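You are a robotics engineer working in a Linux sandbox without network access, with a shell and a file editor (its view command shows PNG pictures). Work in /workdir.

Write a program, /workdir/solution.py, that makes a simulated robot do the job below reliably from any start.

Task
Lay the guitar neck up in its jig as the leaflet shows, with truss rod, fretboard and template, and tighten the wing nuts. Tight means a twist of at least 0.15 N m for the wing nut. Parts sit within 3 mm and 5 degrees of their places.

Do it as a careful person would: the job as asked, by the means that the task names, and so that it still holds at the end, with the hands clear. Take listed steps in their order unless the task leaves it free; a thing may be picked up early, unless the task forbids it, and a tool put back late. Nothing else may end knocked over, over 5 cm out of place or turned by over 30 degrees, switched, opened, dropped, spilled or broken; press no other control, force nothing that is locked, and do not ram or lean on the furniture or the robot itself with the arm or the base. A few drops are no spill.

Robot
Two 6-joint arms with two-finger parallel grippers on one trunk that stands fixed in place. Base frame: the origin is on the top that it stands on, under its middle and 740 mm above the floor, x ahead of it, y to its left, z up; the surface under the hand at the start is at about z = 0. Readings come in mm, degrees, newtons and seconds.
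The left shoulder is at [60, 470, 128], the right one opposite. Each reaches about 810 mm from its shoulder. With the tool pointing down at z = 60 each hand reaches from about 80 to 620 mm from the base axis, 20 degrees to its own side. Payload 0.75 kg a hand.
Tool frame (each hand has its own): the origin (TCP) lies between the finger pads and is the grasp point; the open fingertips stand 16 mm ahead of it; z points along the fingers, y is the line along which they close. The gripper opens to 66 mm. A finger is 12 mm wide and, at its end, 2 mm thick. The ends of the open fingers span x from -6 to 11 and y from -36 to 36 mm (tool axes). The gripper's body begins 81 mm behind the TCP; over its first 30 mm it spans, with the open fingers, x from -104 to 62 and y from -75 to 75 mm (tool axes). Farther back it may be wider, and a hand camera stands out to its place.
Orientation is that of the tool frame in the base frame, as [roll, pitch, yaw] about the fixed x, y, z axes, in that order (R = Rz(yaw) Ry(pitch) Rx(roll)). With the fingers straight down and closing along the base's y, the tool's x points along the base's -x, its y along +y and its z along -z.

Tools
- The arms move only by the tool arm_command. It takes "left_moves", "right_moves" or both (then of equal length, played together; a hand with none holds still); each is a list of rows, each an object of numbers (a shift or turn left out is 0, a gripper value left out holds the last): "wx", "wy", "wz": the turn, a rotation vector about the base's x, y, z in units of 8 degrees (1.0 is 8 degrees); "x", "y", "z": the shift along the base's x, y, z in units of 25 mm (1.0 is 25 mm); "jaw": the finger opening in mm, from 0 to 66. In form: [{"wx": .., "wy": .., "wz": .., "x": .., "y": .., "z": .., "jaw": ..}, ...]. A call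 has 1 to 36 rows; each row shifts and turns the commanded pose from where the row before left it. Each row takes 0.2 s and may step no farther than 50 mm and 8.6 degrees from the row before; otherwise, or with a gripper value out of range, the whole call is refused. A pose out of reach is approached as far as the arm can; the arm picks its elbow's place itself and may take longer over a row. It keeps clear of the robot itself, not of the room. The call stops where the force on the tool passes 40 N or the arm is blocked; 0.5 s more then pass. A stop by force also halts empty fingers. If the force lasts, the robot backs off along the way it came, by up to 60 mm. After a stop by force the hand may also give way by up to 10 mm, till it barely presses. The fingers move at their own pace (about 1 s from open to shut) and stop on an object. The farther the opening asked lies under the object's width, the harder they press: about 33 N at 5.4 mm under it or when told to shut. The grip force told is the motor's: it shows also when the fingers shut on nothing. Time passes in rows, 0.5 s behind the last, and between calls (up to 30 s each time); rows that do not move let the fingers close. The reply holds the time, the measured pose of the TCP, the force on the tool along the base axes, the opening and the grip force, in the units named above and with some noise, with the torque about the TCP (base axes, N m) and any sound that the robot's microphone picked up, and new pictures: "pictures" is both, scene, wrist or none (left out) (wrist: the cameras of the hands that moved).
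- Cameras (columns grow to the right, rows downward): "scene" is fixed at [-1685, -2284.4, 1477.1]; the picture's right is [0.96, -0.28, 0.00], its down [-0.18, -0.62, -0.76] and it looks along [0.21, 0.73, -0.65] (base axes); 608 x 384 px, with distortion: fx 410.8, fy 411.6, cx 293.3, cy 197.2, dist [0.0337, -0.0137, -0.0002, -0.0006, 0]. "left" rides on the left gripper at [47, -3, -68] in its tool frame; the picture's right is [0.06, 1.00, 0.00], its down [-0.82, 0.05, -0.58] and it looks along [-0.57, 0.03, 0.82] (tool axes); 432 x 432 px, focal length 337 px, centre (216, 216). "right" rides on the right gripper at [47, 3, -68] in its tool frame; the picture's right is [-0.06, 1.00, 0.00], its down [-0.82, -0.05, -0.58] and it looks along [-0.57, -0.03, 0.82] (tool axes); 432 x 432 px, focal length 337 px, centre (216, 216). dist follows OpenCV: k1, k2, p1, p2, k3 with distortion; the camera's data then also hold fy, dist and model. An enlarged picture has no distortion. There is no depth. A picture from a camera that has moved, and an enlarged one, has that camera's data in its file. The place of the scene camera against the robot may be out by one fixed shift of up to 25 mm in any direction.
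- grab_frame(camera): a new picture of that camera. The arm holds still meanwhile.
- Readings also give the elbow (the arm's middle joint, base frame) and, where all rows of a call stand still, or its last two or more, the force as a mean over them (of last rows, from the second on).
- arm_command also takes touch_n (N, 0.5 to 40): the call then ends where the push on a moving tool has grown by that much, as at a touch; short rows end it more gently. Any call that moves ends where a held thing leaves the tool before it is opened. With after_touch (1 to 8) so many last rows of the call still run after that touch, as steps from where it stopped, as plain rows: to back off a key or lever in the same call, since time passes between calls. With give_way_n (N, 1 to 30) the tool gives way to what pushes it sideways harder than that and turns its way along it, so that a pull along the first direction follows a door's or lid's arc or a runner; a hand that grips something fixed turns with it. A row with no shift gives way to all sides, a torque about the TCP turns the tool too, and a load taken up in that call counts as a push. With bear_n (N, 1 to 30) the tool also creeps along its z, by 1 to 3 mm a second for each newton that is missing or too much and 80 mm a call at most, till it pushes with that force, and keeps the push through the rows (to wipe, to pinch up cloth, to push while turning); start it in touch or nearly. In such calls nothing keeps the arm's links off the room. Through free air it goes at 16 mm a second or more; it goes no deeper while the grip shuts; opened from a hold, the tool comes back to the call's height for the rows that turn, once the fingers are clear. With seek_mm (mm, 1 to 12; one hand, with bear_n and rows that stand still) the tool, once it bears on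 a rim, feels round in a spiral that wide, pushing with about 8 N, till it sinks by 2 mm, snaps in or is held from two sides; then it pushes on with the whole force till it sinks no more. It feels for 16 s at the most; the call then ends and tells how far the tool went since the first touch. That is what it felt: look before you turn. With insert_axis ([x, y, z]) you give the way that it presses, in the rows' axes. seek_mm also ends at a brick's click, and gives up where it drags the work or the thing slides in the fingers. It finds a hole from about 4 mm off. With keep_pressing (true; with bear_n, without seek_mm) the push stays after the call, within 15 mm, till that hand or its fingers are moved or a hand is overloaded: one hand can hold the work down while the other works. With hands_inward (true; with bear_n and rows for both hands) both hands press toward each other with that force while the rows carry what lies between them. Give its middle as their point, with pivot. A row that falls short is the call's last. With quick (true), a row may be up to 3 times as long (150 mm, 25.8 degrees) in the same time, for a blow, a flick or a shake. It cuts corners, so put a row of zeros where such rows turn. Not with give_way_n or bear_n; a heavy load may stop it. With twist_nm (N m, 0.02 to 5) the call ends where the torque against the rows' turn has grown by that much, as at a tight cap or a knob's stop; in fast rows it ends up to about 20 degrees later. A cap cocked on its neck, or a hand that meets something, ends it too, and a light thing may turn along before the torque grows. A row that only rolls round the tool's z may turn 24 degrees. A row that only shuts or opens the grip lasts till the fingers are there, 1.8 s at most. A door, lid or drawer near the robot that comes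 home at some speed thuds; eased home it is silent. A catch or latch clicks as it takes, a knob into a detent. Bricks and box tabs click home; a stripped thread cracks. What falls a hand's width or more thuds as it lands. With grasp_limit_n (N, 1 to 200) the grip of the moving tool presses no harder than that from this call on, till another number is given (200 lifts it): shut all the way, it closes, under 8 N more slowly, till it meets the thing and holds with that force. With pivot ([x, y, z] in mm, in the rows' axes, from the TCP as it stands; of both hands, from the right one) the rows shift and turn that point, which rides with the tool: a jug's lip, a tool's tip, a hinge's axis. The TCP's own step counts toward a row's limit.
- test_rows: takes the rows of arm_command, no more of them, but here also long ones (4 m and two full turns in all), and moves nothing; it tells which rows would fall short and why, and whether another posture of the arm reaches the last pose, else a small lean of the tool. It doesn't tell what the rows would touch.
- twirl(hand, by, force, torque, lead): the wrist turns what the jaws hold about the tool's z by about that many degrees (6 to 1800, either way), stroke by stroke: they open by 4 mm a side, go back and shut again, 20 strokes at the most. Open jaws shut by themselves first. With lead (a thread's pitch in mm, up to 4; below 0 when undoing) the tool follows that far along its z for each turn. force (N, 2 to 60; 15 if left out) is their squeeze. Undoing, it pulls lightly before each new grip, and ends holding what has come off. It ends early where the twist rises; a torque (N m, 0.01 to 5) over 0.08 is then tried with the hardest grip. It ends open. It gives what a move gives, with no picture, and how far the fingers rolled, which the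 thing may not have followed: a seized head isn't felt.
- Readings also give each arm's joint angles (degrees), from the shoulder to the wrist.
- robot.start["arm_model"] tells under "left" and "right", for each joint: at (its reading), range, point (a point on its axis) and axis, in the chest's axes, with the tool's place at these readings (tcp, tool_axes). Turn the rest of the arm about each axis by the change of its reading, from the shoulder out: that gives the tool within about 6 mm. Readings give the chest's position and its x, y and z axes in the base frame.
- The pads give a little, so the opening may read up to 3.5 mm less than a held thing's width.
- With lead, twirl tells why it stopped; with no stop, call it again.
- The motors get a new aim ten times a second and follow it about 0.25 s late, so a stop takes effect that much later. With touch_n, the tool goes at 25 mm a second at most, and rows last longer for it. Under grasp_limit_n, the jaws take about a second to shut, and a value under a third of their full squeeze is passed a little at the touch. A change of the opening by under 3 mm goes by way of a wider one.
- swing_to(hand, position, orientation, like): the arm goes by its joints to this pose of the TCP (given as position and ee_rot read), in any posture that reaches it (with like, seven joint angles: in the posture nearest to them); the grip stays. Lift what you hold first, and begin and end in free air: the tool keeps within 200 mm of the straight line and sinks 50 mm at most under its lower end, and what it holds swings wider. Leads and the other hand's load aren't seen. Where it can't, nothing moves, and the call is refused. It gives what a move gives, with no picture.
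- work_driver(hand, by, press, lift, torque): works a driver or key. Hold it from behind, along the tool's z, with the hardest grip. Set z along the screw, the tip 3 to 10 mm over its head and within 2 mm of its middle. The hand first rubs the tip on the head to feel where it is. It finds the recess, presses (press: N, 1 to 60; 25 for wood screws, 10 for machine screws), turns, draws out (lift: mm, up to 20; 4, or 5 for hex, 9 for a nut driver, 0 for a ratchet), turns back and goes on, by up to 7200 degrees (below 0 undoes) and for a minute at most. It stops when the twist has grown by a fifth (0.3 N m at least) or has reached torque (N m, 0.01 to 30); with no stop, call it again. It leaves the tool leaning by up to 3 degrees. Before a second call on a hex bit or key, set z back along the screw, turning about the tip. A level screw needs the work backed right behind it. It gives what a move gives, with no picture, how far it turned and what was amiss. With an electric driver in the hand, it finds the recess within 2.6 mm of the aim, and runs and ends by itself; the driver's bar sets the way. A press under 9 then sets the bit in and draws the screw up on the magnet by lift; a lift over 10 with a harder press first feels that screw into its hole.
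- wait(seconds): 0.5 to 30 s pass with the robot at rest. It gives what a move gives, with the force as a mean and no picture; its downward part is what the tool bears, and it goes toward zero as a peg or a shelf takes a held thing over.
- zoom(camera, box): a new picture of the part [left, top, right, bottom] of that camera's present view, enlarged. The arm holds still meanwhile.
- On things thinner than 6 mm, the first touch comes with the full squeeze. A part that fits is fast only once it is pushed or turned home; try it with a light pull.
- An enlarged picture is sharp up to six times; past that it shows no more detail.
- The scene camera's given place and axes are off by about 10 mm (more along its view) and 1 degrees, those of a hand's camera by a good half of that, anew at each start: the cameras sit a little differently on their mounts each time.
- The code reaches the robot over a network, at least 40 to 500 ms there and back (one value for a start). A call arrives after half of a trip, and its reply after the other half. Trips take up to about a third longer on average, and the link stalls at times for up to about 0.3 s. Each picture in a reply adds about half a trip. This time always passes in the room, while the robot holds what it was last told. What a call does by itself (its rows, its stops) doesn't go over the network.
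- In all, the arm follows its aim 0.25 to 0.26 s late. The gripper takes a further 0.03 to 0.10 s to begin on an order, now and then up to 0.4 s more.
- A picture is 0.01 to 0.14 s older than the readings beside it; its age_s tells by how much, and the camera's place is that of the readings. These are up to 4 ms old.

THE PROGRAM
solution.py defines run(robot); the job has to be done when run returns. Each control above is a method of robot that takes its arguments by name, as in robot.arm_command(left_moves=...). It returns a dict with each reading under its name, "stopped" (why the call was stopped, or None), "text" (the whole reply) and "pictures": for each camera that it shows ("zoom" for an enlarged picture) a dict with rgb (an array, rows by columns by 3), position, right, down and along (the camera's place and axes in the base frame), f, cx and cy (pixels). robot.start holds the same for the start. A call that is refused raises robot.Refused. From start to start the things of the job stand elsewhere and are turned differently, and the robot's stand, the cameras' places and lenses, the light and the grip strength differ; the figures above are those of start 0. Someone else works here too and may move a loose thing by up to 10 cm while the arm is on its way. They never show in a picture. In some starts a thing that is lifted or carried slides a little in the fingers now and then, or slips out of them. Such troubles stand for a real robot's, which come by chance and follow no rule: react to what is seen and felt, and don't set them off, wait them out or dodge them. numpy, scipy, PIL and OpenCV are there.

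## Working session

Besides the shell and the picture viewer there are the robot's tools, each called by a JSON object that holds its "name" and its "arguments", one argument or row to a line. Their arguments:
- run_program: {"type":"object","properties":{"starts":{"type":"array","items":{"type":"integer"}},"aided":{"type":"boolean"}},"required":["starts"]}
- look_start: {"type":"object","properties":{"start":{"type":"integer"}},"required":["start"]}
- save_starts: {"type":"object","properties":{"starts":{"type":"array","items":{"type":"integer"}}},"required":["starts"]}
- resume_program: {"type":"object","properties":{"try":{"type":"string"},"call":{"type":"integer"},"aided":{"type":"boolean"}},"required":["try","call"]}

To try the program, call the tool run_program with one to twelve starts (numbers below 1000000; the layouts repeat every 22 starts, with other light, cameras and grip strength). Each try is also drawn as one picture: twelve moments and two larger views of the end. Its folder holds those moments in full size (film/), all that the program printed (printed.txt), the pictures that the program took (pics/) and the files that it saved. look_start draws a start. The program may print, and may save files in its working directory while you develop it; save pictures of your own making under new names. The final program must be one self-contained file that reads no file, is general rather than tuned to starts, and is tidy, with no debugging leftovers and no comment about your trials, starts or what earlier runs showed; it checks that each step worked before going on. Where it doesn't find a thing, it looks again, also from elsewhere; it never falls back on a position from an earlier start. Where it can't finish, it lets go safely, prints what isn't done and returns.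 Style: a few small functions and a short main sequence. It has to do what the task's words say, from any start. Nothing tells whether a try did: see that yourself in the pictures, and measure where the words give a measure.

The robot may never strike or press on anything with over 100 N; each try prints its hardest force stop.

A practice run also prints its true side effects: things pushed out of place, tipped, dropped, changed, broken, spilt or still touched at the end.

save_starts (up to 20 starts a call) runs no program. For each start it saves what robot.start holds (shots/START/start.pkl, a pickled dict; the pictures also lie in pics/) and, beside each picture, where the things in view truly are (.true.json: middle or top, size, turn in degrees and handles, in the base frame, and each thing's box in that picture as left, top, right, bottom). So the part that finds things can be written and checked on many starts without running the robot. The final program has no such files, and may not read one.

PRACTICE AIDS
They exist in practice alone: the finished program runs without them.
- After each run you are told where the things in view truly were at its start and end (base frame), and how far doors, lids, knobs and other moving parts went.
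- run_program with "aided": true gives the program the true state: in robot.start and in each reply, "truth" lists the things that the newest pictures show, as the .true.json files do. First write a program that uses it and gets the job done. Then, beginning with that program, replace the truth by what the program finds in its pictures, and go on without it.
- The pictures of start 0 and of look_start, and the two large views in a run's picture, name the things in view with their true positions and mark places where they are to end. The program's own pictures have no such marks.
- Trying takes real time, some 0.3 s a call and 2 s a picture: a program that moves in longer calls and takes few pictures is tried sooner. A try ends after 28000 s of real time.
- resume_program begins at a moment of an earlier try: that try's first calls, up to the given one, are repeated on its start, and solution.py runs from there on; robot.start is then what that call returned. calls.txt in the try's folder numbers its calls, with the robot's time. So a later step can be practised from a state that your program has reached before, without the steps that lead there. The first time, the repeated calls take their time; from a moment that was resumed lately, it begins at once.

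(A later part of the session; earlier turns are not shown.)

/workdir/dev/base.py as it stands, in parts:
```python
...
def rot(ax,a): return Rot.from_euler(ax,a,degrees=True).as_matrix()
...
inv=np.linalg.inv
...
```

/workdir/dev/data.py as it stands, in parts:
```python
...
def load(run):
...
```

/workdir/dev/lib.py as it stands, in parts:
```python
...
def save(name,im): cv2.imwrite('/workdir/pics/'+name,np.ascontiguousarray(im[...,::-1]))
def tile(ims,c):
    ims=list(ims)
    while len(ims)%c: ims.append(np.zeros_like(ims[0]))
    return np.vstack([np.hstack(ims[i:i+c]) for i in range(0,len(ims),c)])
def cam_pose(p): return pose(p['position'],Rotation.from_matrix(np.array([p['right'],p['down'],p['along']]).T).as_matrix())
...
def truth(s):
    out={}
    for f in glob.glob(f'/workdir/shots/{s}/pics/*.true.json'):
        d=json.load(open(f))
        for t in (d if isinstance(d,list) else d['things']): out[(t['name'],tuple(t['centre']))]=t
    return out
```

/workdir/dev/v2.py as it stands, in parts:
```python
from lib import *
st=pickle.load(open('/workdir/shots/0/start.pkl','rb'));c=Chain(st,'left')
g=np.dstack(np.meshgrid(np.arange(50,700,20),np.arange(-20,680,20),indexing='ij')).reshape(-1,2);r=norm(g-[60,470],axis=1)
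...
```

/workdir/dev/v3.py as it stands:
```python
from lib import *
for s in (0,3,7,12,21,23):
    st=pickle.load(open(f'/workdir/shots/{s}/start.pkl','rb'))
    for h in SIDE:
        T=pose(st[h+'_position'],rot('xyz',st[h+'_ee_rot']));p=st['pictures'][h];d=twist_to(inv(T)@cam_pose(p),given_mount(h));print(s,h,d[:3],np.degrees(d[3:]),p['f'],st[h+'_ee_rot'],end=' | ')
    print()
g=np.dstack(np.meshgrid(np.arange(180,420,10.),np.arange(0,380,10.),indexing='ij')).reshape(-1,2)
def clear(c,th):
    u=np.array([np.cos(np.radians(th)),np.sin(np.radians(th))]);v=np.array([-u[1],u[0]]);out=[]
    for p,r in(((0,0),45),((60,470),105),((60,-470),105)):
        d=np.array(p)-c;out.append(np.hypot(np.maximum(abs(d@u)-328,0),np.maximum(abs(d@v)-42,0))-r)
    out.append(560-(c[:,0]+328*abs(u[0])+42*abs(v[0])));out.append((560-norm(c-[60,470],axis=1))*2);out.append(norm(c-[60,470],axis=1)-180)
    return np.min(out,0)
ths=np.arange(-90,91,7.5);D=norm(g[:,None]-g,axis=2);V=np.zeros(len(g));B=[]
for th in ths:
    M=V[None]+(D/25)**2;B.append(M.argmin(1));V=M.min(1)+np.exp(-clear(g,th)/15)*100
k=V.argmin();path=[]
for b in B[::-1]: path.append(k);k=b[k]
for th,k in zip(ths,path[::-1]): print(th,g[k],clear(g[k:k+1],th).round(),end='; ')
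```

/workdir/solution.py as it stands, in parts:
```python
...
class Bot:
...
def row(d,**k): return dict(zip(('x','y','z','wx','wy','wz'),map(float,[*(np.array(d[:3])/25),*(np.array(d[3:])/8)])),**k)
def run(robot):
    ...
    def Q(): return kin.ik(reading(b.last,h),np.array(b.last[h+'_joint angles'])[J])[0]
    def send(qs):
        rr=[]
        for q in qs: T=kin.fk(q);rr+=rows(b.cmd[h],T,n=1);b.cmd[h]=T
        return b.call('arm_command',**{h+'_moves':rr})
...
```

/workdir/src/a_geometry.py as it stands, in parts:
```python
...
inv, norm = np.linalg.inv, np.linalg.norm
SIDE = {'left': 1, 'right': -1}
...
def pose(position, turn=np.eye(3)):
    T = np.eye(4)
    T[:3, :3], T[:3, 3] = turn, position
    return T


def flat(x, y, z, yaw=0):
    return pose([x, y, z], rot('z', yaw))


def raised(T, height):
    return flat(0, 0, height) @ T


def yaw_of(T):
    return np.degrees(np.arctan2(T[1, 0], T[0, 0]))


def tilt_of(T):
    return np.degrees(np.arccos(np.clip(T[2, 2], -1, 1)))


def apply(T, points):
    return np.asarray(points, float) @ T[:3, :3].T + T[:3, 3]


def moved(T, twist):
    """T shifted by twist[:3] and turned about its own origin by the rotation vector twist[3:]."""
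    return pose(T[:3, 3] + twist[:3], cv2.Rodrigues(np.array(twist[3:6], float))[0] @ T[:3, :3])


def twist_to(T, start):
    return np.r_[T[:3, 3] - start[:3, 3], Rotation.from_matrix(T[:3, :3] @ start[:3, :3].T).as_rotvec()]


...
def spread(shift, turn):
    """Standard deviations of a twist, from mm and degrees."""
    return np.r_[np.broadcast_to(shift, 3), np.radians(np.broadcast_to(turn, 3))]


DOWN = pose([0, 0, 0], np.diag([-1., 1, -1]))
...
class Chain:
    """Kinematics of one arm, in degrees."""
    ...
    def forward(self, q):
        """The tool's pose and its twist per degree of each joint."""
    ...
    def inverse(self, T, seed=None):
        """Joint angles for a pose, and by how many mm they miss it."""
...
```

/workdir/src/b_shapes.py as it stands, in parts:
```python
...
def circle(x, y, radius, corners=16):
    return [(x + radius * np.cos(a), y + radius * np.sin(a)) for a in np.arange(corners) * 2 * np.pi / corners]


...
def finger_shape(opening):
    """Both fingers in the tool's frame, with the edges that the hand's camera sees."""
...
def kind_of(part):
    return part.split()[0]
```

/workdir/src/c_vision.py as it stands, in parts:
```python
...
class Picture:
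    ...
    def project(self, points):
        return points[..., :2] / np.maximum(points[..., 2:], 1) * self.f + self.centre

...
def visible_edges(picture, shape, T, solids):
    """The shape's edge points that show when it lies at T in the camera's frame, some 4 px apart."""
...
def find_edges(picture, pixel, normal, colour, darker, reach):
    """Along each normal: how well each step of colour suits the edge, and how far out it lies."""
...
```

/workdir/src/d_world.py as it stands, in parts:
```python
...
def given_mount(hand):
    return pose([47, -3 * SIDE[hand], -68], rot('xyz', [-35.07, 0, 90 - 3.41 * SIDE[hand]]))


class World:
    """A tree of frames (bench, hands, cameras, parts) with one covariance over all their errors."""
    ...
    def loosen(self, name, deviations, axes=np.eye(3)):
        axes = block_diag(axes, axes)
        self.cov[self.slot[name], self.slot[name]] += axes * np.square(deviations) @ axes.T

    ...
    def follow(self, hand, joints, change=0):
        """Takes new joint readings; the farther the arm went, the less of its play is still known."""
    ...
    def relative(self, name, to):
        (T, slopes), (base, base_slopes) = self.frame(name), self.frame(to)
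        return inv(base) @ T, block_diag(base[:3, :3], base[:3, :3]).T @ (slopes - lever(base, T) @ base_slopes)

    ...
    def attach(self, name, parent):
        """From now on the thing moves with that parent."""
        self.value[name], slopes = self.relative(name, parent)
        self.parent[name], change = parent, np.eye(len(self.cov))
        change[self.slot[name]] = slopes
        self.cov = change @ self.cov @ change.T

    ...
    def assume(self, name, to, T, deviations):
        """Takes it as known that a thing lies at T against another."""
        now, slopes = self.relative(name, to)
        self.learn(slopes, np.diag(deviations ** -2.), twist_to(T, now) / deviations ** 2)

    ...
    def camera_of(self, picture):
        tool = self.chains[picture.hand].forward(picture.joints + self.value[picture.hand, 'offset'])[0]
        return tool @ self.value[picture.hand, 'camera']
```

```bash
cd /workdir/dev; cat > v4.py <<'E'
from lib import *
for run in ('006_start0','006_start22','006_start44','006_start66','005_start3','005_start7'):
    log=pickle.load(open(f'/workdir/runs/{run}/log.pkl','rb'));D={h:[] for h in SIDE}
    for n,k,r in log:
        for h in SIDE:
            if h in (r.get('pictures') or {}) and h+'_position' in r:
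                T=pose(r[h+'_position'],rot('xyz',r[h+'_ee_rot']));d=twist_to(inv(T)@cam_pose(r['pictures'][h]),given_mount(h));D[h].append(np.r_[d[:3],np.degrees(d[3:])])
    for h in SIDE: print(run,h,len(D[h]),'first',D[h][0],'mean',np.mean(D[h][1:],0),'sd',np.std(D[h][1:],0))
print({k:v for k,v in log[2][2].items() if k not in('pictures','text')});print({k:v for k,v in log[2][2]['pictures']['left'].items() if k!='rgb'})
E
python3 v4.py
```

```text
006_start0 left 25 first [-0.27 -0.97  0.07 -0.07 -0.11  0.05] mean [-0.26 -0.51  0.07 -0.05 -0.05  0.05] sd [0.51 0.53 0.15 0.05 0.05 0.03]
006_start0 right 16 first [-0.56 -0.27 -1.21 -0.08 -0.07  0.04] mean [-0.33 -0.24 -1.37 -0.06 -0.05  0.09] sd [0.25 0.23 0.2  0.05 0.06 0.02]
006_start22 left 25 first [-1.28  0.41  0.2   0.01  0.06  0.04] mean [-0.8   0.24  0.15 -0.03  0.02 -0.  ] sd [0.58 0.57 0.19 0.05 0.05 0.03]
006_start22 right 16 first [ 0.04  0.41 -1.62 -0.05  0.05 -0.02] mean [-0.15  0.16 -1.66 -0.01  0.02  0.04] sd [0.23 0.36 0.11 0.05 0.03 0.03]
006_start44 left 25 first [-0.06  1.44  0.21  0.15 -0.09  0.  ] mean [ 0.06  1.2   0.23  0.07 -0.08 -0.02] sd [0.69 0.69 0.17 0.06 0.05 0.03]
006_start44 right 16 first [ 0.36  0.15 -1.8   0.12 -0.05 -0.  ] mean [ 0.41  0.08 -1.85  0.08 -0.06  0.02] sd [0.37 0.31 0.18 0.05 0.07 0.03]
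006_start66 left 25 first [-1.16  0.01  0.08 -0.01 -0.06  0.02] mean [-0.78 -0.09  0.09  0.01 -0.05 -0.02] sd [0.6  0.58 0.2  0.03 0.03 0.03]
006_start66 right 16 first [-0.66  0.   -1.52 -0.04 -0.05  0.06] mean [-0.22 -0.1  -1.53 -0.01 -0.05 -0.  ] sd [0.29 0.27 0.15 0.03 0.03 0.03]
005_start3 left 5 first [-0.9  -0.35 -0.3   0.1  -0.08 -0.1 ] mean [-0.74 -0.22  0.05  0.04 -0.04 -0.07] sd [0.65 0.64 0.28 0.02 0.02 0.02]
005_start3 right 5 first [-0.37  0.09 -1.51  0.07 -0.05  0.03] mean [ 0.18  0.06 -1.4   0.03 -0.04 -0.  ] sd [0.36 0.22 0.17 0.04 0.03 0.02]
005_start7 left 5 first [-0.44  0.67  0.09  0.08  0.01 -0.16] mean [-0.62  0.54 -0.22  0.03  0.   -0.12] sd [0.44 0.72 0.24 0.01 0.01 0.04]
005_start7 right 5 first [ 0.03  0.4  -1.59  0.1   0.02 -0.12] mean [ 0.37  0.08 -1.29  0.06 -0.01 -0.07] sd [0.22 0.28 0.19 0.04 0.04 0.03]
{'stopped': None, 'time': 4.9, 'left_position': [131.6, 167.8, 291.4], 'left_ee_rot': [-179.8, -15.1, 130.7], 'left_wrist_force': [-0.2, -3.2, 1.9], 'left_moment': [0.03, 0.02, 0.07], 'left_width': 65.9, 'left_finger_force': 0.0, 'left_joint angles': [72.7, 0.7, 0.0, 78.4, 6.7, 114.7, 25.5], 'left_elbow': [79.1, 410.9, 424.5], 'right_position': [131.3, -169.4, 299.1], 'right_ee_rot': [179.3, -14.8, -130.9], 'right_wrist_force': [1.5, 2.5, 3.1], 'right_moment': [0.06, 0.0, -0.06], 'right_width': 66.0, 'right_finger_force': 0.0, 'right_joint angles': [72.5, 0.3, 0.0, 77.3, 7.2, 115.6, 25.8], 'right_elbow': [79.1, -409.5, 429.8], "left joints allow a turn about the tool's z of": [200.0, -150.0], "right joints allow a turn about the tool's z of": [150.0, -200.0], 'chest position': [0.0, -0.0, 128.0], 'chest axes': [[1.0, 0.0, 0.0], [0.0, 1.0, 0.0], [0.0, 0.0, 1.0]], 'truth': [{'name': 'routed neck blank', 'centre': [215.0, 145.0, 13.0], 'size':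 [655.0, 84.0, 26.0], 'yaw': -93.0, 'tilt': 0, 'foot_top_z': [0.0, 26.0]}, {'name': 'truss rod', 'centre': [468.0, 236.0, 17.0], 'size': [428.0, 9.0, 9.0], 'yaw': -88.0, 'tilt': 0, 'foot_top_z': [12.0, 21.0]}, {'name': 'locating pin', 'centre': [213.0, -293.0, 22.0], 'size': [6.0, 6.0, 26.0], 'yaw': 65.0, 'tilt': 0, 'foot_top_z': [9.0, 35.0]}, {'name': 'locating pin', 'centre': [253.0, -311.0, 22.0], 'size': [6.0, 6.0, 26.0], 'yaw': 65.0, 'tilt': 0, 'foot_top_z': [9.0, 35.0]}, {'name': 'drilled fretboard', 'centre': [531.0, 238.0, 15.0], 'size': [465.0, 54.0, 6.0], 'yaw': -88.0, 'tilt': 0, 'foot_top_z': [12.0, 18.0]}, {'name': 'peghead template', 'centre': [560.0, -280.0, 15.0], 'size': [172.0, 70.0, 6.0], 'yaw': -69.0, 'tilt': 0, 'foot_top_z': [12.0, 18.0]}, {'name': 'clamp bar', 'centre': [517.0, -70.0, 8.0], 'size': [24.0, 116.0, 16.0], 'yaw': -87.0, 'tilt': 0, 'foot_top_z': [0.0, 16.0]}, {'name': 'clamp bar', 'centre': [510.0, -116.0, 8.0], 'size': [24.0, 116.0, 16.0], 'yaw': -89.0, 'tilt': 0, 'foot_top_z': [0.0, 16.0]}, {'name': 'pin block', 'centre': [233.0, -302.0, 9.0], 'size': [32.0, 90.0, 18.0], 'yaw': -115.0, 'tilt': 0, 'foot_top_z': [0.0, 18.0]}]}
{'position': array([112.3, 187.9, 369.2]), 'right': array([0.72, 0.7 , 0.01]), 'down': array([ 0.65, -0.68,  0.34]), 'along': array([ 0.25, -0.24, -0.94]), 'f': 336.8, 'cx': 216.0, 'cy': 216.0, 'age_s': 0.018}
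```

```bash
cd /workdir/dev; cat > v4.py <<'E'
from lib import *
for run in ('006_start0','006_start22','006_start44','006_start66'):
    log=pickle.load(open(f'/workdir/runs/{run}/log.pkl','rb'))
    for h in SIDE:
        A=[];b=[];ch=Chain(log[0][2],h);F=[];F2=[]
        for n,k,r in log:
            if h in (r.get('pictures') or {}) and h+'_position' in r:
                T=pose(r[h+'_position'],rot('xyz',r[h+'_ee_rot']));C=cam_pose(r['pictures'][h]);U=C@inv(given_mount(h))
                A.append(np.c_[U[:3,:3],np.eye(3)]);b.append(U[:3,3]-T[:3,3]);K=ch.forward(np.array(r[h+'_joint angles'])[JOINTS])[0]
                d=twist_to(T,K);F.append(np.r_[d[:3],np.degrees(d[3:])]);d=twist_to(U,K);F2.append(np.r_[d[:3],np.degrees(d[3:])])
        A=np.vstack(A);b=np.concatenate(b);x=np.linalg.lstsq(A,b,rcond=None)[0];print(run,h,'tool',x[:3],'base',x[3:],'res',(b-A@x).reshape(-1,3).std(0),'| read-fk',np.mean(F,0),np.std(F,0)[:3],'cam-fk sd',np.std(F2,0)[:3])
np.set_printoptions(precision=8);print(log[2][2]['pictures']['zoom']['right'],log[2][2]['pictures']['zoom']['position'])
E
python3 v4.py
```

```text
006_start0 left tool [ 0.01  0.11 -0.42] base [ 0.47 -0.83 -0.45] res [0.13 0.13 0.15] | read-fk [ 0.06 -0.03  0.13 -0.01 -0.    0.01] [0.21 0.18 0.23] cam-fk sd [0.21 0.26 0.24]
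006_start0 right tool [-0.1  -0.25 -0.01] base [0.4  0.04 1.39] res [0.1  0.11 0.19] | read-fk [-0.03 -0.02  0.12 -0.02 -0.02  0.  ] [0.27 0.17 0.3 ] cam-fk sd [0.21 0.22 0.19]
006_start22 left tool [-0.07  0.13 -0.74] base [ 1.03  0.19 -0.9 ] res [0.16 0.12 0.11] | read-fk [ 0.01  0.01  0.15 -0.02  0.01  0.02] [0.21 0.16 0.23] cam-fk sd [0.15 0.2  0.22]
006_start22 right tool [ 0.19 -0.12 -0.51] base [0.35 0.41 1.14] res [0.13 0.12 0.09] | read-fk [ 0.03  0.15 -0.1  -0.    0.02  0.02] [0.18 0.17 0.24] cam-fk sd [0.21 0.22 0.25]
006_start44 left tool [-0.04  0.17 -0.67] base [ 0.03  1.3  -0.86] res [0.13 0.14 0.12] | read-fk [ 0.18  0.11 -0.16  0.01  0.01  0.01] [0.2  0.22 0.24] cam-fk sd [0.25 0.2  0.21]
006_start44 right tool [ 0.04 -0.27  0.48] base [-0.43  0.26  2.39] res [0.16 0.1  0.17] | read-fk [ 0.26  0.21 -0.03  0.02 -0.02 -0.  ] [0.2  0.27 0.28] cam-fk sd [0.22 0.25 0.36]
006_start66 left tool [-0.02  0.15 -0.27] base [ 1.15 -0.31 -0.31] res [0.14 0.14 0.16] | read-fk [-0.11  0.17  0.04  0.02 -0.   -0.  ] [0.16 0.2  0.3 ] cam-fk sd [0.23 0.23 0.31]
006_start66 right tool [ 0.02 -0.24 -0.4 ] base [0.41 0.24 1.18] res [0.15 0.19 0.13] | read-fk [-0.03  0.17  0.06 -0.01 -0.   -0.01] [0.24 0.34 0.23] cam-fk sd [0.24 0.31 0.21]
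[-0.0532  0.9983 -0.0246] [329.8  57.3 338.1]
```

```bash
cd /workdir/dev; cat > v5.py <<'E'
from lib import *
ims=[]
for s in (3,8,9,4):
  w,P=pickle.load(open(f'sv{s}.pkl','rb'))
  for p in P:
    C=w.camera_of(p);X=np.array([60,470*SIDE[p.hand],60.]);c=apply(inv(C),[X]);u=p.project(c)[0]
    if c[0,2]>50 and abs(u-216).max()<330:
        im=np.ascontiguousarray(p.rgb.copy());im=(255*(im/255)**.5).astype(np.uint8)
        for z,r,col in((0,100,(255,0,0)),(80,60,(0,255,0)),(128,60,(0,0,255))):
            for v in p.project(apply(inv(C),[(*q,z) for q in circle(60,X[1],r,40)])): cv2.circle(im,tuple(np.int32(v)),1,col,-1)
        ims.append(im[::-1,::-1])
print(len(ims));save('a.png',tile(ims[:8],4))
for s in range(22):
    print(s,[(k,*map(int,v['centre'][:2])) for (k,_),v in truth(s).items() if v['foot_top_z'][1]>60 and abs(v['centre'][1])>380 and v['centre'][0]>-100 and abs(v['centre'][1])<1000],end=' ')
E
python3 v5.py
```

```text
8
0 [] 1 [] 2 [] 3 [] 4 [] 5 [] 6 [] 7 [] 8 [] 9 [] 10 [] 11 [] 12 [('leaflet', 691, 770)] 13 [('leaflet', 507, -720)] 14 [] 15 [] 16 [] 17 [] 18 [] 19 [] 20 [] 21 [] 
```

View /workdir/pics/a.png

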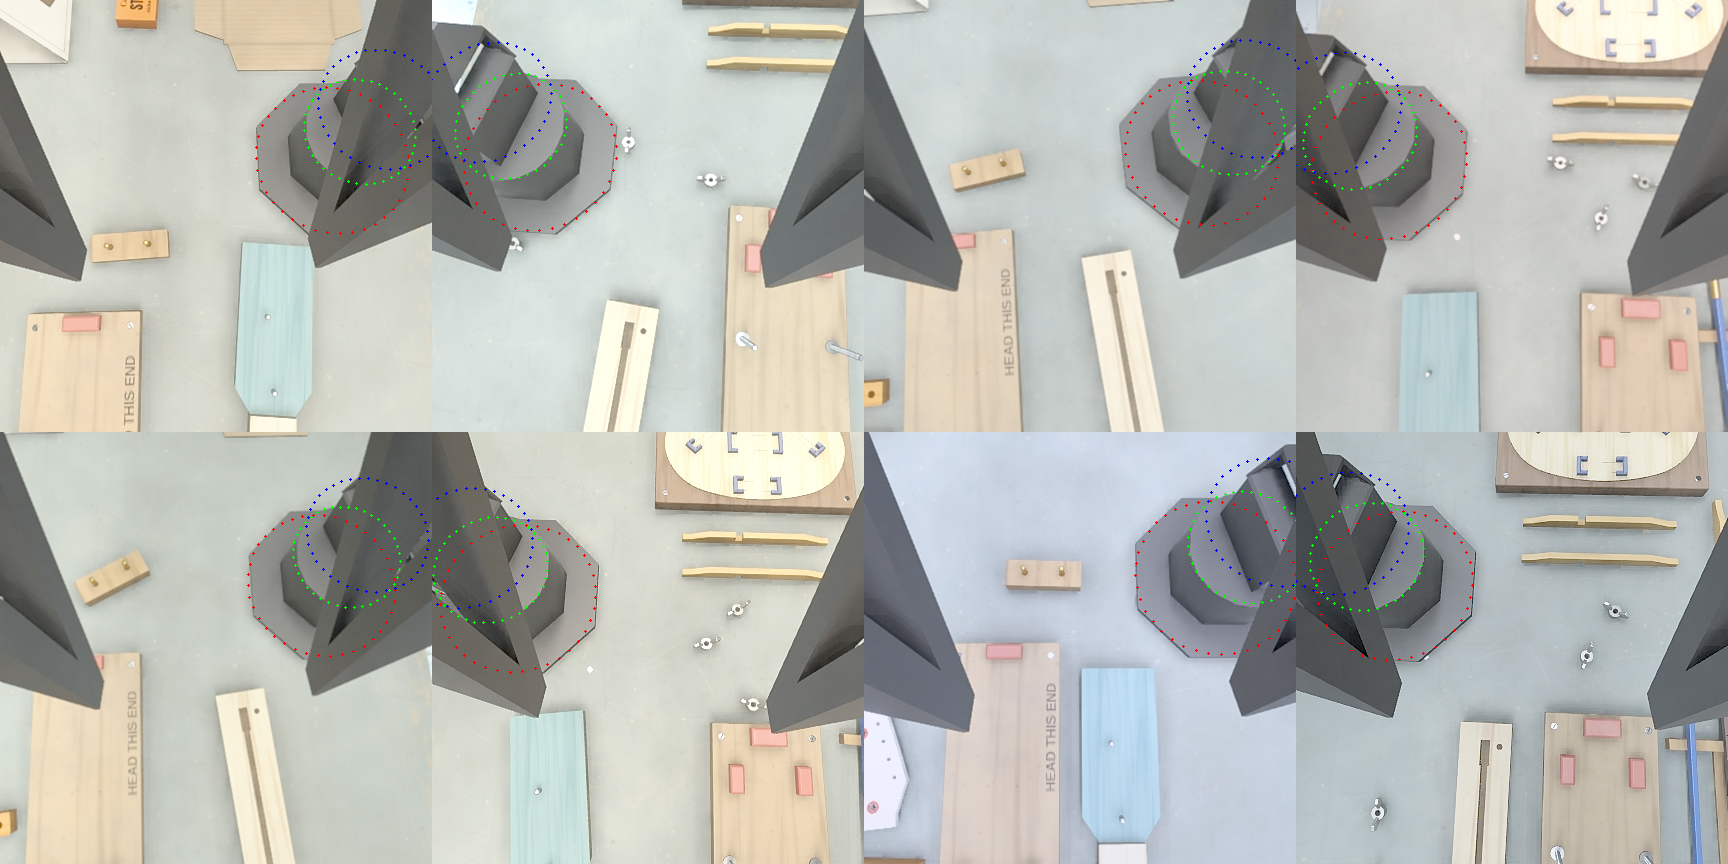

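```bash
cd /workdir/dev; sed -i 's/105)/72)/g; /^for s in (0,3/,/^    print()/d' v3.py; python3 - <<'E'
p='/workdir/dev/v3.py';s=open(p).read()
s=s.replace("    out.append(560-","    d=np.array([430,520])-c;out.append(np.maximum(np.hypot(np.maximum(abs(d@u)-328,0),np.maximum(abs(d@v)-42,0))*(1-2*((c[:,0]+328*u[0]>430)&(c[:,1]+328*u[1]>520))),-50))\n    out.append(560-")
open(p,'w').write(s)
E
python3 v3.py
```

```text
-90.0 [220.   0.] [113.]; -82.5 [220.   0.] [96.]; -75.0 [220.   0.] [95.]; -67.5 [220.   0.] [95.]; -60.0 [210.  10.] [85.]; -52.5 [200.  30.] [84.]; -45.0 [190.  60.] [90.]; -37.5 [180.  90.] [94.]; -30.0 [180. 110.] [75.]; -22.5 [180. 130.] [61.]; -15.0 [180. 150.] [52.]; -7.5 [180. 170.] [49.]; 0.0 [180. 190.] [52.]; 7.5 [180. 210.] [49.]; 15.0 [180. 230.] [52.]; 22.5 [180. 250.] [61.]; 30.0 [200. 280.] [51.]; 37.5 [250. 300.] [23.]; 45.0 [280. 280.] [18.]; 52.5 [290. 180.] [33.]; 60.0 [280. 150.] [69.]; 67.5 [280. 140.] [80.]; 75.0 [280. 130.] [88.]; 82.5 [280. 130.] [96.]; 90.0 [280. 130.] [106.]; 
```

```bash
cd /workdir; cat > src/g_take.py <<'E'
# ---------------------------------------------------------------- taking a part

FINGER_TIP = 16.5
Grip = namedtuple('Grip', 'x y height yaw slack width opening top')    # height of the fingertips; slack along them
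GRIPS = dict(
    neck=Grip(9, 0, 3, 0, 16, 51.3, 66, NECK_THICK), rod=Grip(0, 0, 4, 0, 0, 5.8, 24, 9),
    board=Grip(0, 0, .8, 0, 0, 49.5, 66, BOARD_THICK), template=Grip(0, 1.5, .8, 4, 0, 54, 66, BOARD_THICK),
    bar=Grip(0, 0, 4, 90, 16, 24, 42, BAR_THICK), block=Grip(0, 0, 4, 90, 0, 32, 54, 35),
    pin=Grip(0, 0, 17, 0, 0, 6, 24, PIN_LENGTH), nut=Grip(0, 0, 2.5, 0, 0, 14.2, 34, 18))
RADIUS = dict(neck=330, rod=214, board=210, template=65, bar=46, block=45, pin=0, nut=0)
Plan = namedtuple('Plan', 'arm grip leaning target')


def grips(kind, upright):
    """Ways to hold a part: cost, the tool's pose against it, and that pose leaning to reach farther."""
    grip = GRIPS[kind]
    slides, spins = np.unique(np.linspace(-grip.slack, grip.slack, 5)), range(0, 360, 30 if kind == 'pin' else 180)
    for slide, spin, tilt, lean in product(slides, spins, [0] if upright else range(-30, 31, 10), (0, -6, 6, -12, 12)):
        place = flat(grip.x, grip.y, grip.height + abs(tilt) / 15, grip.yaw) @ flat(slide, 0, 0, spin)
        tool, leaning = (place @ pose([0, 0, 0], rot('xy', [angle, tilt])) @ DOWN @ flat(0, 0, -FINGER_TIP)
                         for angle in (0, lean))
        if not lean or RADIUS[kind] < 50 and kind != 'pin':
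            yield abs(slide) / 10 + abs(tilt) / 5 + abs(lean) / 1.5, tool, raised(leaning, abs(lean) / 5)


def clashes(world, part, tool):
    """Whether the open fingers would come near another part."""
    points = np.vstack([apply(world[other], SHAPES[kind_of(other)].edges[:, :3])
                        for other in world.parts() if other != part and world.parent[other] != part])
    points = apply(inv(tool), points[points[:, 2] > apply(tool, [0, 0, FINGER_TIP])[2] + 1])
    solids = finger_shape(GRIPS[kind_of(part)].opening).solids
    return any((points @ planes[:, :3].T + planes[:, 3]).max(1).min(initial=9) < 4.5 for planes in solids)


def plan(world, arms, part, targets, upright=False):
    """The easiest way for one arm to bring a part to one of the targets, or None."""
    options, source = [], world[part]
    for arm, (cost, grip, leaning) in product(arms, grips(kind_of(part), upright)):
        cost += arm.strain(raised(source @ leaning, 45))
        if cost < np.inf:
            options += [(cost + arm.strain(raised(target @ grip, 40)), Plan(arm, grip, leaning, target))
                        for target in targets]
    options = sorted((option for option in options if option[0] < np.inf), key=lambda option: option[0])
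    reachable = (way for _, way in options if way.arm.reaches(source @ way.leaning)
                 and way.arm.reaches(way.target @ way.grip))
    best = None
    for way in islice(reachable, 40):
        if not clashes(world, part, source @ way.leaning) and not clashes(world, part, way.target @ way.grip):
            return way
        best = best or way
    return best


def clear_the_way(arms, arm):
    for other in arms:
        if other is not arm:
            other.park()


def is_there(world, arm, part, shift, turn):
    """Looks whether a part lies about where it should, and learns just where."""
    part = 'block' if world.parent[part] == 'block' else part
    world.loosen(part, spread([shift, shift, .2], [.1, .1, turn]))
    return (arm.look()[part] or 0) > GOOD


def holds(arm, part):
    return -5 < arm.opening - GRIPS[kind_of(part)].width < 5


def take(world, way, part):
    """Grips a part and lifts it a little. Tells whether that worked."""
    arm, kind = way.arm, kind_of(part)
    grip = GRIPS[kind]
    if not arm.travel(arm.overhead(world[part] @ way.leaning)) or not is_there(world, arm, part, 4, 3):
        return False
    arm.shift(raised(world[part] @ way.leaning, 45), jaw=grip.opening)
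    if not is_there(world, arm, part, 1.5, 1.5):
        return False
    tool = world[part] @ way.leaning
    if not arm.settle(raised(tool, grip.top - grip.height + 5), .8, min(RADIUS[kind], 60)):
        return False
    arm.lower(arm.tool[2, 3] - tool[2, 3])
    world.attach(part, arm.hand)
    arm.set_jaw(0)
    if not holds(arm, part):
        return False
    world.loosen(part, spread([.5, 4, .5], [8, 1.5, 4]))
    loose = 8 if kind in ('nut', 'template') else .4
    world.assume(part, arm.hand, inv(way.grip), spread([99, .4, 99], [.8, 99, loose]))
    arm.lower(-40, step=12)
    return holds(arm, part)
E
sed -i 's/from itertools import product/from itertools import islice, product/' src/a_geometry.py
cat > src/h_place.py <<'E'
# ---------------------------------------------------------------- putting a part in its place

Seat = namedtuple('Seat', 'base pose depth')       # depth: from the first touch down to the place
CLAMP_HEIGHT = JIG_TOP + NECK_THICK + BOARD_THICK
# The neck's direction, and where its middle has to be then to pass the mast and the left arm's base.
TURNING = np.array([(-90, 240, 20), (-55, 220, 30), (-30, 190, 110), (0, 185, 190), (25, 195, 260), (37, 245, 305),
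                    (45, 270, 295), (55, 290, 220), (90, 285, 140)])


def turning_path(arm, start, end):
    """Aims that carry the neck round, end for end."""
    first, last = (arm.joints_for(T) for T in (start, end))
    turn = (last[5] - last[0]) - (first[5] - first[0])
    side, aims = SIDE[arm.hand], [first]
    for angle in np.linspace(0, turn, 25):
        T = flat(0, 0, 0, angle) @ start
        direction = (yaw_of(T) * side + 90) % 180 - 90
        if abs(direction) > 60:
            direction = np.copysign(abs(direction), (yaw_of(flat(0, 0, 0, np.clip(
                angle, *sorted((turn / 4, turn * 3 / 4)))) @ start) * side + 90) % 180 - 90)
        T[:2, 3] = np.interp(direction, TURNING[:, 0], TURNING[:, 1]), np.interp(direction, *TURNING.T[::2]) * side
        aims.append(arm.joints_for(T, aims[-1]))
    return aims + [last]


def holding(world, part, T):
    """The tool's pose that puts the held part at T."""
    return T @ inv(world.value[part])


def recheck(world, arm, part, shift, turn):
    """Looks how a part sits in the fingers."""
    world.loosen(part, spread([shift, shift / 4, shift], [turn / 3, turn, turn / 3]))
    return arm.look()[part]


def bring(world, arm, part, T):
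    """Carries the held part to a pose. A long part goes slowly and is kept level."""
    if RADIUS[kind_of(part)] < 100:
        return arm.travel(holding(world, part, T))
    recheck(world, arm, part, 1, 2)
    now, end = world[part], holding(world, part, T)
    start, over = (arm.overhead(X) for X in (holding(world, part, flat(*now[:3, 3], yaw_of(now))), end))
    turned = abs(yaw_of(inv(now) @ T)) > 90
    path = arm.straight(arm.tool, start, arm.aim)
    path += turning_path(arm, start, over) if turned else [arm.joints_for(over)]
    return arm.glide(path + arm.straight(over, end, path[-1]), step=25, turn=5)


def watch_end(world, arms, arm, part):
    """Brings the free hand's camera to the near end of a long part. Gives that arm and the point it sees."""
    helper, radius = next(other for other in arms if other is not arm), RADIUS[kind_of(part)]
    ends = apply(world[part], [(radius - 20, 0, 0), (20 - radius, 0, 0)])
    point = ends[norm(ends - helper.shoulder, axis=1).argmin()]
    view = helper.viewpoint(point, 300, avoid=arm.tool[:3, 3]) if radius > 100 else None
    if view is not None and helper.travel(view):
        helper.look()
        return helper, point
    return None, None


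def feel_round(arm, radius):
    """Rubs the held part round in a widening spiral, so that it drops in where it fits."""
    T, aims = arm.chain.forward(arm.aim)[0], []
    for k, width in enumerate(np.r_[np.linspace(2, 6.5, 32), 4, 2, 0]):
        x, y, yaw = width * np.array([np.cos(k * .7), np.sin(k * .7), np.sin(k * .43) * (radius > 0) / max(radius, 150)])
        aims.append(arm.chain.inverse(moved(T, np.array([x, y, 0, 0, 0, yaw])), arm.aim)[0])
    arm.send(aims)


def insert(world, arm, part, place, depth):
    """Lowers the held part into its place. Tells whether it went all the way."""
    def height():
        return world[part][2, 3] - place[2, 3]

    aimed = max(depth - 7, -2)
    arm.lower(height() - aimed, step=3)
    if height() > depth - 4:
        feel_round(arm, RADIUS[kind_of(part)])
        if height() > depth - 4:
            return False
    arm.lower(aimed + 3)
    if height() > 1.5:
        feel_round(arm, RADIUS[kind_of(part)])
    return height() < 2


def line_up(world, arms, arm, part, seat):
    """Brings the held part just over its place."""
    def over(gap):
        return holding(world, part, raised(world[seat.base] @ seat.pose, seat.depth + gap))

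    radius = RADIUS[kind_of(part)]
    recheck(world, arm, part, 1.5, 2)
    helper, point = watch_end(world, arms, arm, part)
    arm.settle(over(5), 2, radius)
    recheck(world, arm, part, .3, .2)
    if helper:
        helper.look(point, 80)
    elif radius < 50:
        arm.look(world[part][:3, 3], 30 + radius)
    return arm.settle(over(3), .45, radius, tries=6)


def let_go(world, arm, part):
    world.attach(part, None)
    arm.set_jaw(GRIPS[kind_of(part)].opening)
    arm.lower(-60, step=20)
E
cat > dev/dbg.py <<'E'
# ================================================================ development only
import pickle, time, traceback, os, sys
np.set_printoptions(precision=2, suppress=True, linewidth=200)
cv2.setNumThreads(1)
LOG = dict(n=0, t=0, pics=0)
def say(*a): print(f"[{LOG['n']} {LOG['t']:.0f}s]", *a, flush=True)
def deg(d): return np.r_[d[:3], np.degrees(d[3:])]
def short(T): return f'({T[0,3]:.1f},{T[1,3]:.1f},{T[2,3]:.1f} yaw {yaw_of(T):.2f} tilt {tilt_of(T):.2f})'
class Spy:
    def __init__(s, robot): s.robot, s.start, s.Refused = robot, robot.start, robot.Refused; s.last = robot.start
    def __getattr__(s, name):
        def call(**k):
            try: r = getattr(s.robot, name)(**k)
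            except s.robot.Refused as e: LOG['n'] += 1; say('REFUSED', name, str(e)[:200]); raise
            LOG['n'] += 1; LOG['t'] = r.get('time', LOG['t'])
            if 'left_position' in r: s.last = r
            extra = [l for l in r.get('text', '').split('\n') if l and not l.startswith(('time', 'left_', 'right_', 'left joints', 'right joints', 'chest', 'truth'))] if name not in ('grab_frame', 'zoom') else []
            if r.get('stopped') or extra: say('NOTE', name, r.get('stopped'), ' / '.join(extra)[:300])
            return r
        return call
def overlay(w, pic, z=1., text=''):
    im = cv2.resize(pic.rgb, None, fx=z, fy=z, interpolation=cv2.INTER_CUBIC)
    for n in w.parts() + [pic.hand]:
        sh = pic.fingers if n in SIDE else SHAPES[kind_of(n)]
        px, nm, sl, col, dk = visible_edges(pic, sh, w.relative(n, (pic.hand, 'camera'))[0], [] if n in SIDE else w.solids(pic, n))
        if not len(px): continue
        m, o, _ = find_edges(pic, px, nm, col, dk, 3); ok = ((m > .15) & (abs(o) < 1.5)).any(1)
        for u, g in zip(px, ok): cv2.circle(im, tuple(np.int32(u * z * 8 - 4)), 6, (0, 255, 0) if g else (255, 0, 255), -1, cv2.LINE_AA, 3)
    im = np.ascontiguousarray(im[::-1, ::-1]); cv2.putText(im, text, (3, 12), 0, .42, (255, 255, 0), 1); return im
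def wrap(owner, name, after):
    old = owner[name] if isinstance(owner, dict) else getattr(owner, name)
    def new(*a, **k):
        r = old(*a, **k); after(r, *a, **k); return r
    if isinstance(owner, dict): owner[name] = new
    else: setattr(owner, name, new)
def _develop(p, arm, data): p.rgb = data['rgb']; p.raw = (data, arm.opening, arm.bench)
wrap(Arm, 'develop', _develop)
def _look(arm, point=None, radius=0):
    p = arm.develop(arm.shoot(point, radius)); w = arm.world; snap = w.snapshot(); r = w.see(p)
    os.makedirs('looks', exist_ok=True)
    pickle.dump((snap, p.raw, p.hand, p.joints), open(f"looks/{LOG['n']:04d}.pkl", 'wb'))
    cv2.imwrite(f"looks/{LOG['n']:04d}.jpg", overlay(w, p, 1.25, f"{LOG['n']} {arm.hand}")[..., ::-1])
    held = [f'{n} in hand moved {deg(twist_to(w.value[n], snap[0][n]))}' for n in w.parts() if w.parent[n] in SIDE]
    say('look', arm.hand, ' '.join(f'{n}:{v:.2f}' for n, v in r.items() if v is not None), *held)
    return r
Arm.look = _look
def _settle(r, arm, T, *a, **k): say('settle', arm.hand, deg(twist_to(T, arm.tool)), 'lag', arm.lag)
wrap(Arm, 'settle', _settle)
def state(arm):
    l = arm.robot.last; h = arm.hand
    return f"tool {arm.tool[:3,3]} give {deg(twist_to(arm.chain.forward(arm.world.joints[h] - arm.lag)[0], arm.chain.forward(arm.aim)[0]))} F {l[h+'_wrist_force']} M {l[h+'_moment']} w {arm.opening}"
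wrap(Arm, 'lower', lambda r, arm, d, **k: say(f'lower {d:.1f}', state(arm)))
wrap(Arm, 'set_jaw', lambda r, arm, o: say(f'jaw {o}', state(arm)))
G = globals()
wrap(G, 'feel_round', lambda r, arm, *a: say('felt', state(arm)))
wrap(G, 'locate', lambda r, w, p, part, *a: say('locate', part, r and short(w[part])))
wrap(G, 'plan', lambda r, w, arms, part, *a, **k: say('plan', part, short(w[part]), r and (r.arm.hand, short(r.leaning @ DOWN), short(r.target))))
wrap(G, 'take', lambda r, w, way, part: say('TAKE', part, r))
wrap(G, 'insert', lambda r, w, arm, part, place, depth: say('INSERT', part, r, deg(twist_to(w[part], place))))
def checkpoint(world, arms, tag):
    pickle.dump((world, [{k: v for k, v in a.__dict__.items() if k not in ('robot', 'world', 'chain')} for a in arms], dict(LOG),
                 {k: arms[0].robot.start[k] for k in ('pictures',)}), open(f"cp_{LOG['n']}.pkl", 'wb')) if 0 else None
    pickle.dump((world.snapshot(), arms[0].robot.start, [{k: v for k, v in a.__dict__.items() if k not in ('robot', 'world', 'chain')} for a in arms], dict(LOG)), open(f"cp_{LOG['n']}.pkl", 'wb'))
    say('CHECKPOINT', tag, f'cpu {time.process_time():.0f}')
def begin(robot, resume=None):
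    robot = Spy(robot)
    if resume: snap, robot.start, states, log = pickle.load(open(resume, 'rb')); LOG.update(log)
    chains = {hand: Chain(robot.start, hand) for hand in SIDE}
    world = World(chains, {hand: chains[hand].home for hand in SIDE}); arms = [Arm(robot, world, hand) for hand in SIDE]
    if resume:
        world.restore(snap)
        for a, s in zip(arms, states): a.__dict__.update(s)
    return world, arms
E
cat > build.sh <<'E'
#!/bin/bash
# usage: build.sh [extra dev files]
cd /workdir; python3 - "$@" <<'P'
import glob,sys
parts=[open(f).read().strip('\n') for f in sorted(glob.glob('src/[a-z]_*.py'))+sys.argv[1:]]
open('solution.py','w').write('\n\n\n'.join(parts)+'\n')
P
python3 -m py_compile solution.py && wc -l solution.py
E
chmod +x build.sh
cat > dev/x1.py <<'E'
def fit_in(world, arms, part, seat, spins=(0,)):
    targets = [world[seat.base] @ seat.pose @ flat(0, 0, 0, s) for s in spins]
    way = plan(world, arms, part, targets)
    if not way: return False
    arm = way.arm; clear_the_way(arms, arm)
    seat = seat._replace(pose=inv(world[seat.base]) @ way.target)
    if not take(world, way, part):
        arm.set_jaw(GRIPS[kind_of(part)].opening); world.attach(part, None); arm.rise(); return False
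    bring(world, arm, part, raised(world[seat.base] @ seat.pose, seat.depth + 25))
    for attempt in range(2):
        line_up(world, arms, arm, part, seat)
        ok = insert(world, arm, part, world[seat.base] @ seat.pose, seat.depth)
        recheck(world, arm, part, 1, 1); say('held at', deg(twist_to(world.relative(part, seat.base)[0], seat.pose)))
        if ok or attempt: break
        arm.lower(-30)
    let_go(world, arm, part); world.attach(part, seat.base); world.loosen(part, spread([1, 1, 3], [1, .5, .3]))
    arm.look(); arm.rise(); arm.look(); say('PLACED', part, deg(twist_to(world.value[part], seat.pose)))
    checkpoint(world, arms, part)
def run(robot):
    world, arms = begin(robot)
    try:
        find_all(world, arms); checkpoint(world, arms, 'survey')
        fit_in(world, arms, 'neck', Seat('jig', flat(NECK_X, 0, JIG_TOP), 10))
        fit_in(world, arms, 'rod', Seat('neck', flat(-92.9, 0, NECK_THICK - 4.5), 4.5))
        fit_in(world, arms, 'pin 0', Seat('neck', flat(*PIN_HOLES[1], NECK_THICK - 14), 14), range(0, 360, 30))
        fit_in(world, arms, 'template', Seat('neck', flat(TEMPLATE_X, 0, HEAD_THICK), 10))
    except Exception: traceback.print_exc()
E
./build.sh dev/dbg.py dev/x1.py
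```

```text
1257 solution.py
```

```bash
cd /workdir; cat > ed.py <<'E'
def sub(path,old,new,count=1):
    p='/workdir/'+path;s=open(p).read();assert old in s,(path,old[:60]);open(p,'w').write(s.replace(old,new) if count==0 else s.replace(old,new,count))
def block(path,start,end,new):
    p='/workdir/'+path;s=open(p).read();i=s.index(start);j=len(s) if end is None else s.index(end,i+1);open(p,'w').write(s[:i]+new+s[j:])
E
python3 - <<'E'
from ed import *
block('src/h_place.py','def turning_path','def holding','''def turning_path(arm, start, end):
    """Aims that carry the neck round, end for end."""
    aims, last, side = [arm.joints_for(start)], arm.joints_for(end), SIDE[arm.hand]
    way = np.sign((last[5] - last[0]) - (aims[0][5] - aims[0][0]))
    for direction in np.linspace(-90, 90, 25) * way:
        T = flat(0, 0, 0, direction - 90 * way) @ end
        x, y = (np.interp(direction * side, TURNING[:, 0], column) for column in TURNING.T[1:])
        T[:2, 3] = x, y * side
        aims.append(arm.joints_for(T, aims[-1]))
    return aims + [last]


''')
sub('src/h_place.py','''    aimed = max(depth - 7, -2)
    arm.lower(height() - aimed, step=3)
    if height() > depth - 4:
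        feel_round(arm, RADIUS[kind_of(part)])
        if height() > depth - 4:''','''    aimed, entered = max(depth - 7, -3), depth - min(4, depth / 2)
    arm.lower(height() - aimed, step=3)
    if height() > entered:
        feel_round(arm, RADIUS[kind_of(part)])
        if height() > entered:''')
sub('src/h_place.py',"    arm.lower(-60, step=20)\n","    arm.lower(-60, step=20)\n    arm.set_jaw(66)\n")
block('src/e_arm.py','    def send(','    def straight','''    def rows_to(self, start, end, step=48, turn=8.4):
        """How many rows lie between two aims, at that many mm and degrees a row."""
        twist = twist_to(self.chain.forward(end)[0], self.chain.forward(start)[0])
        return max(norm(twist[:3]) / step, np.degrees(norm(twist[3:])) / turn) + 1e-6

    def send(self, aims, jaw=None, **options):
        """Plays a row for each aim, or more where one would be too long. Tells whether all of them ran."""
        aims = np.vstack([np.linspace(a, b, 2 + int(self.rows_to(a, b)))[1:] for a, b in zip([self.aim, *aims], aims)])
        for batch in np.array_split(aims, -(-len(aims) // 36)):
            poses = [self.chain.forward(q)[0] for q in [self.aim, *batch]]
            rows = [row_between(*pair) for pair in zip(poses, poses[1:])]
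            if jaw is not None:
                rows[0]['jaw'] = jaw
            self.read(self.robot.arm_command(**{f'{self.hand}_moves': rows}, **options))
            self.aim = batch[-1]
            if self.stopped or 'bear_n' in options:
                self.aim = self.world.joints[self.hand] - self.lag
                break
        return not self.stopped

    def glide(self, path, step=45, turn=8, **options):
        """Eases along a path of aims, by at most step mm and turn degrees a row."""
        path = np.vstack([self.aim] + [np.linspace(a, b, 2 + int(abs(b - a).max() / 3))[1:]
                                       for a, b in zip([self.aim, *path], path)])
        length = np.cumsum([0] + [self.rows_to(a, b, step, turn) for a, b in zip(path, path[1:])])
        count = np.arange(1, int(length[-1] + 1.7) + 2)
        marks = np.cumsum(np.minimum(np.minimum(count, count[::-1]), 2.5))
        marks *= length[-1] / marks[-1]
        return self.send(np.transpose([np.interp(marks, length, joint) for joint in path.T]), **options)

''')
sub('src/e_arm.py','''            if abs(q - RUN_UP - self.aim).max() > 3.5:
                self.glide([q - RUN_UP], step=25, turn=4)
''','')
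sub('src/f_find.py','''        for picture in pictures[::3]:
            world.follow(picture.hand, picture.joints)
''','''        for picture in pictures[::3]:
''')
sub('src/f_find.py','''        if any([(world.see(picture, [part])[part] or 0) > GOOD for picture in pictures]):
            return True
''','''        shares = [world.see(picture, [part])[part] or 0 for picture in pictures]
        for hand, joints in before[-1].items():
            world.follow(hand, joints)
        if max(shares) > GOOD:
            return True
''')
sub('dev/x1.py',"NECK_THICK - 4.5), 4.5)","NECK_THICK - 4), 4)")
block('dev/dbg.py',"    pickle.dump((world, [{k","    pickle.dump((world.snapshot(), arms","")
sub('dev/dbg.py',"wrap(G, 'locate'","wrap(G, 'search', lambda r, *a: say('search', ' '.join(f'{s:.2f}:{T[0,3]:.0f},{T[1,3]:.0f},{yaw_of(T):.0f}' for s, T in r[:6])))\nwrap(G, 'survey', lambda r, *a: pickle.dump([(p.raw, p.hand, p.joints) for p in r] + [a[0][0].world.chains], open(f\"survey_{LOG['n']}.pkl\", 'wb')))\nwrap(G, 'locate'")
E
./build.sh dev/dbg.py dev/x1.py
cat > dev/fake.py <<'E'
# dry run against a crude stand-in robot, only to catch coding errors before a real try
import runpy,pickle,sys,os,numpy as np
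os.makedirs('/tmp/fake',exist_ok=True);os.chdir('/tmp/fake')
S=runpy.run_path('/workdir/solution.py');G=S['run'].__globals__;globals().update({k:v for k,v in G.items() if not k.startswith('__')})
class Refused(Exception): pass
class Fake:
    Refused=Refused
    def __init__(s):
        s.start=pickle.load(open('/workdir/shots/0/start.pkl','rb'));s.ch={h:Chain(s.start,h) for h in SIDE};s.q={h:s.ch[h].home.copy() for h in SIDE};s.w={h:66 for h in SIDE};s.t=0;s.width=6
    def reply(s):
        r=dict(stopped=None,text='',time=s.t,pictures={})
        for h in SIDE:
            T=s.ch[h].forward(s.q[h])[0];r.update({h+'_position':T[:3,3],h+'_ee_rot':Rotation.from_matrix(T[:3,:3]).as_euler('xyz',degrees=True),h+'_joint angles':np.insert(s.q[h],2,0),h+'_width':s.w[h],h+'_wrist_force':[0,0,0],h+'_moment':[0,0,0]})
        return r
    def arm_command(s,**k):
        for h in SIDE:
            rows=k.get(h+'_moves',[]);assert len(rows)<=36
            for r in rows:
                d=np.array([r.get(a,0) for a in('x','y','z','wx','wy','wz')])*np.r_[[25]*3,[np.radians(8)]*3];m=3 if k.get('quick') else 1
                assert norm(d[:3])<50*m and np.degrees(norm(d[3:]))<8.6*m,d
                s.q[h],miss=s.ch[h].inverse(moved(s.ch[h].forward(s.q[h])[0],d),s.q[h]);s.t+=.2
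                if miss>1 or abs(s.q[h][5])>175: print('FAKE miss',miss,s.q[h])
                if 'jaw' in r: s.w[h]=max(r['jaw'],s.width);s.t+=.5
        s.t+=.8;return s.reply()
    def swing_to(s,hand,position,orientation,like): s.q[hand]=np.array(like)[JOINTS];s.t+=2;return s.reply()
    def grab_frame(s,camera,key=None):
        C=s.ch[camera].forward(s.q[camera])[0]@given_mount(camera);p=dict(s.start['pictures'][camera]);p.update(position=C[:3,3],right=C[:3,0],down=C[:3,1],along=C[:3,2]);s.t+=1;return dict(pictures={key or camera:p},text='')
    def zoom(s,camera,box): assert min(box)>=0 and max(box)<=432;return s.grab_frame(camera,'zoom')
R=Fake()
L={'0':dict(jig=(368,165,-90),neck=(237,136,-89),board=(536,351,-90),rod=(473,351,-90),template=(486,-149,-90),block=(378,-266,-69),bar0=(626,-204,58),bar1=(515,47,-86),nut0=(348,555,33),nut1=(402,608,105),nut2=(190,330,0),nut3=(75,620,40)),
'1':dict(jig=(368,-35,-90),neck=(145,-12,89),board=(536,150,-90),rod=(473,150,-90),template=(560,-380,-69),block=(233,-484,-100),bar0=(658,-300,155),bar1=(260,-146,178),nut0=(608,231,64),nut1=(185,500,105),nut2=(301,410,0),nut3=(75,620,40))}[sys.argv[1]]
def locate(w,p,part,*a,**k):
    if part not in w.parts(): x,y,a=L[part.replace(' ','')];w.put(part,flat(x,y,LIES_AT.get(part,0),a),spread(1,1))
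    return True
G['locate']=locate;World.see=lambda s,p,parts=None:{n:1. for n in s.parts()};World.match=lambda *a:1.;G['overlay']=lambda *a:np.zeros((4,4,3),np.uint8)
_t=G['take']
def take(w,way,part): R.width=GRIPS[kind_of(part)].width;return _t(w,way,part)
G['take']=take
S['run'](R)
E
time python3 dev/fake.py 1 | grep -v 'look\|settle\|lower\|jaw' | cut -c1-200
```

```text
1258 solution.pyTraceback (most recent call last):
  File "/workdir/solution.py", line 1253, in run
    find_all(world, arms); checkpoint(world, arms, 'survey')
    ~~~~~~~~^^^^^^^^^^^^^
  File "/workdir/solution.py", line 941, in find_all
    pictures = survey(arms, views)
  File "/workdir/solution.py", line 1189, in new
    r = old(*a, **k); after(r, *a, **k); return r
                      ~~~~~^^^^^^^^^^^^
  File "/workdir/solution.py", line 1213, in <lambda>
    wrap(G, 'survey', lambda r, *a: pickle.dump([(p.raw, p.hand, p.joints) for p in r] + [a[0][0].world.chains], open(f"survey_{LOG['n']}.pkl", 'wb')))
                                    ~~~~~~~~~~~^^^^^^^^^^^^^^^^^^^^^^^^^^^^^^^^^^^^^^^^^^^^^^^^^^^^^^^^^^^^^^^^^^^^^^^^^^^^^^^^^^^^^^^^^^^^^^^^^^^^^^^
_pickle.PicklingError: Can't pickle <class '<run_path>.Chain'>: import of module '<run_path>' failed

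real	0m3.304s
user	0m2.385s
sys	0m0.382s
```

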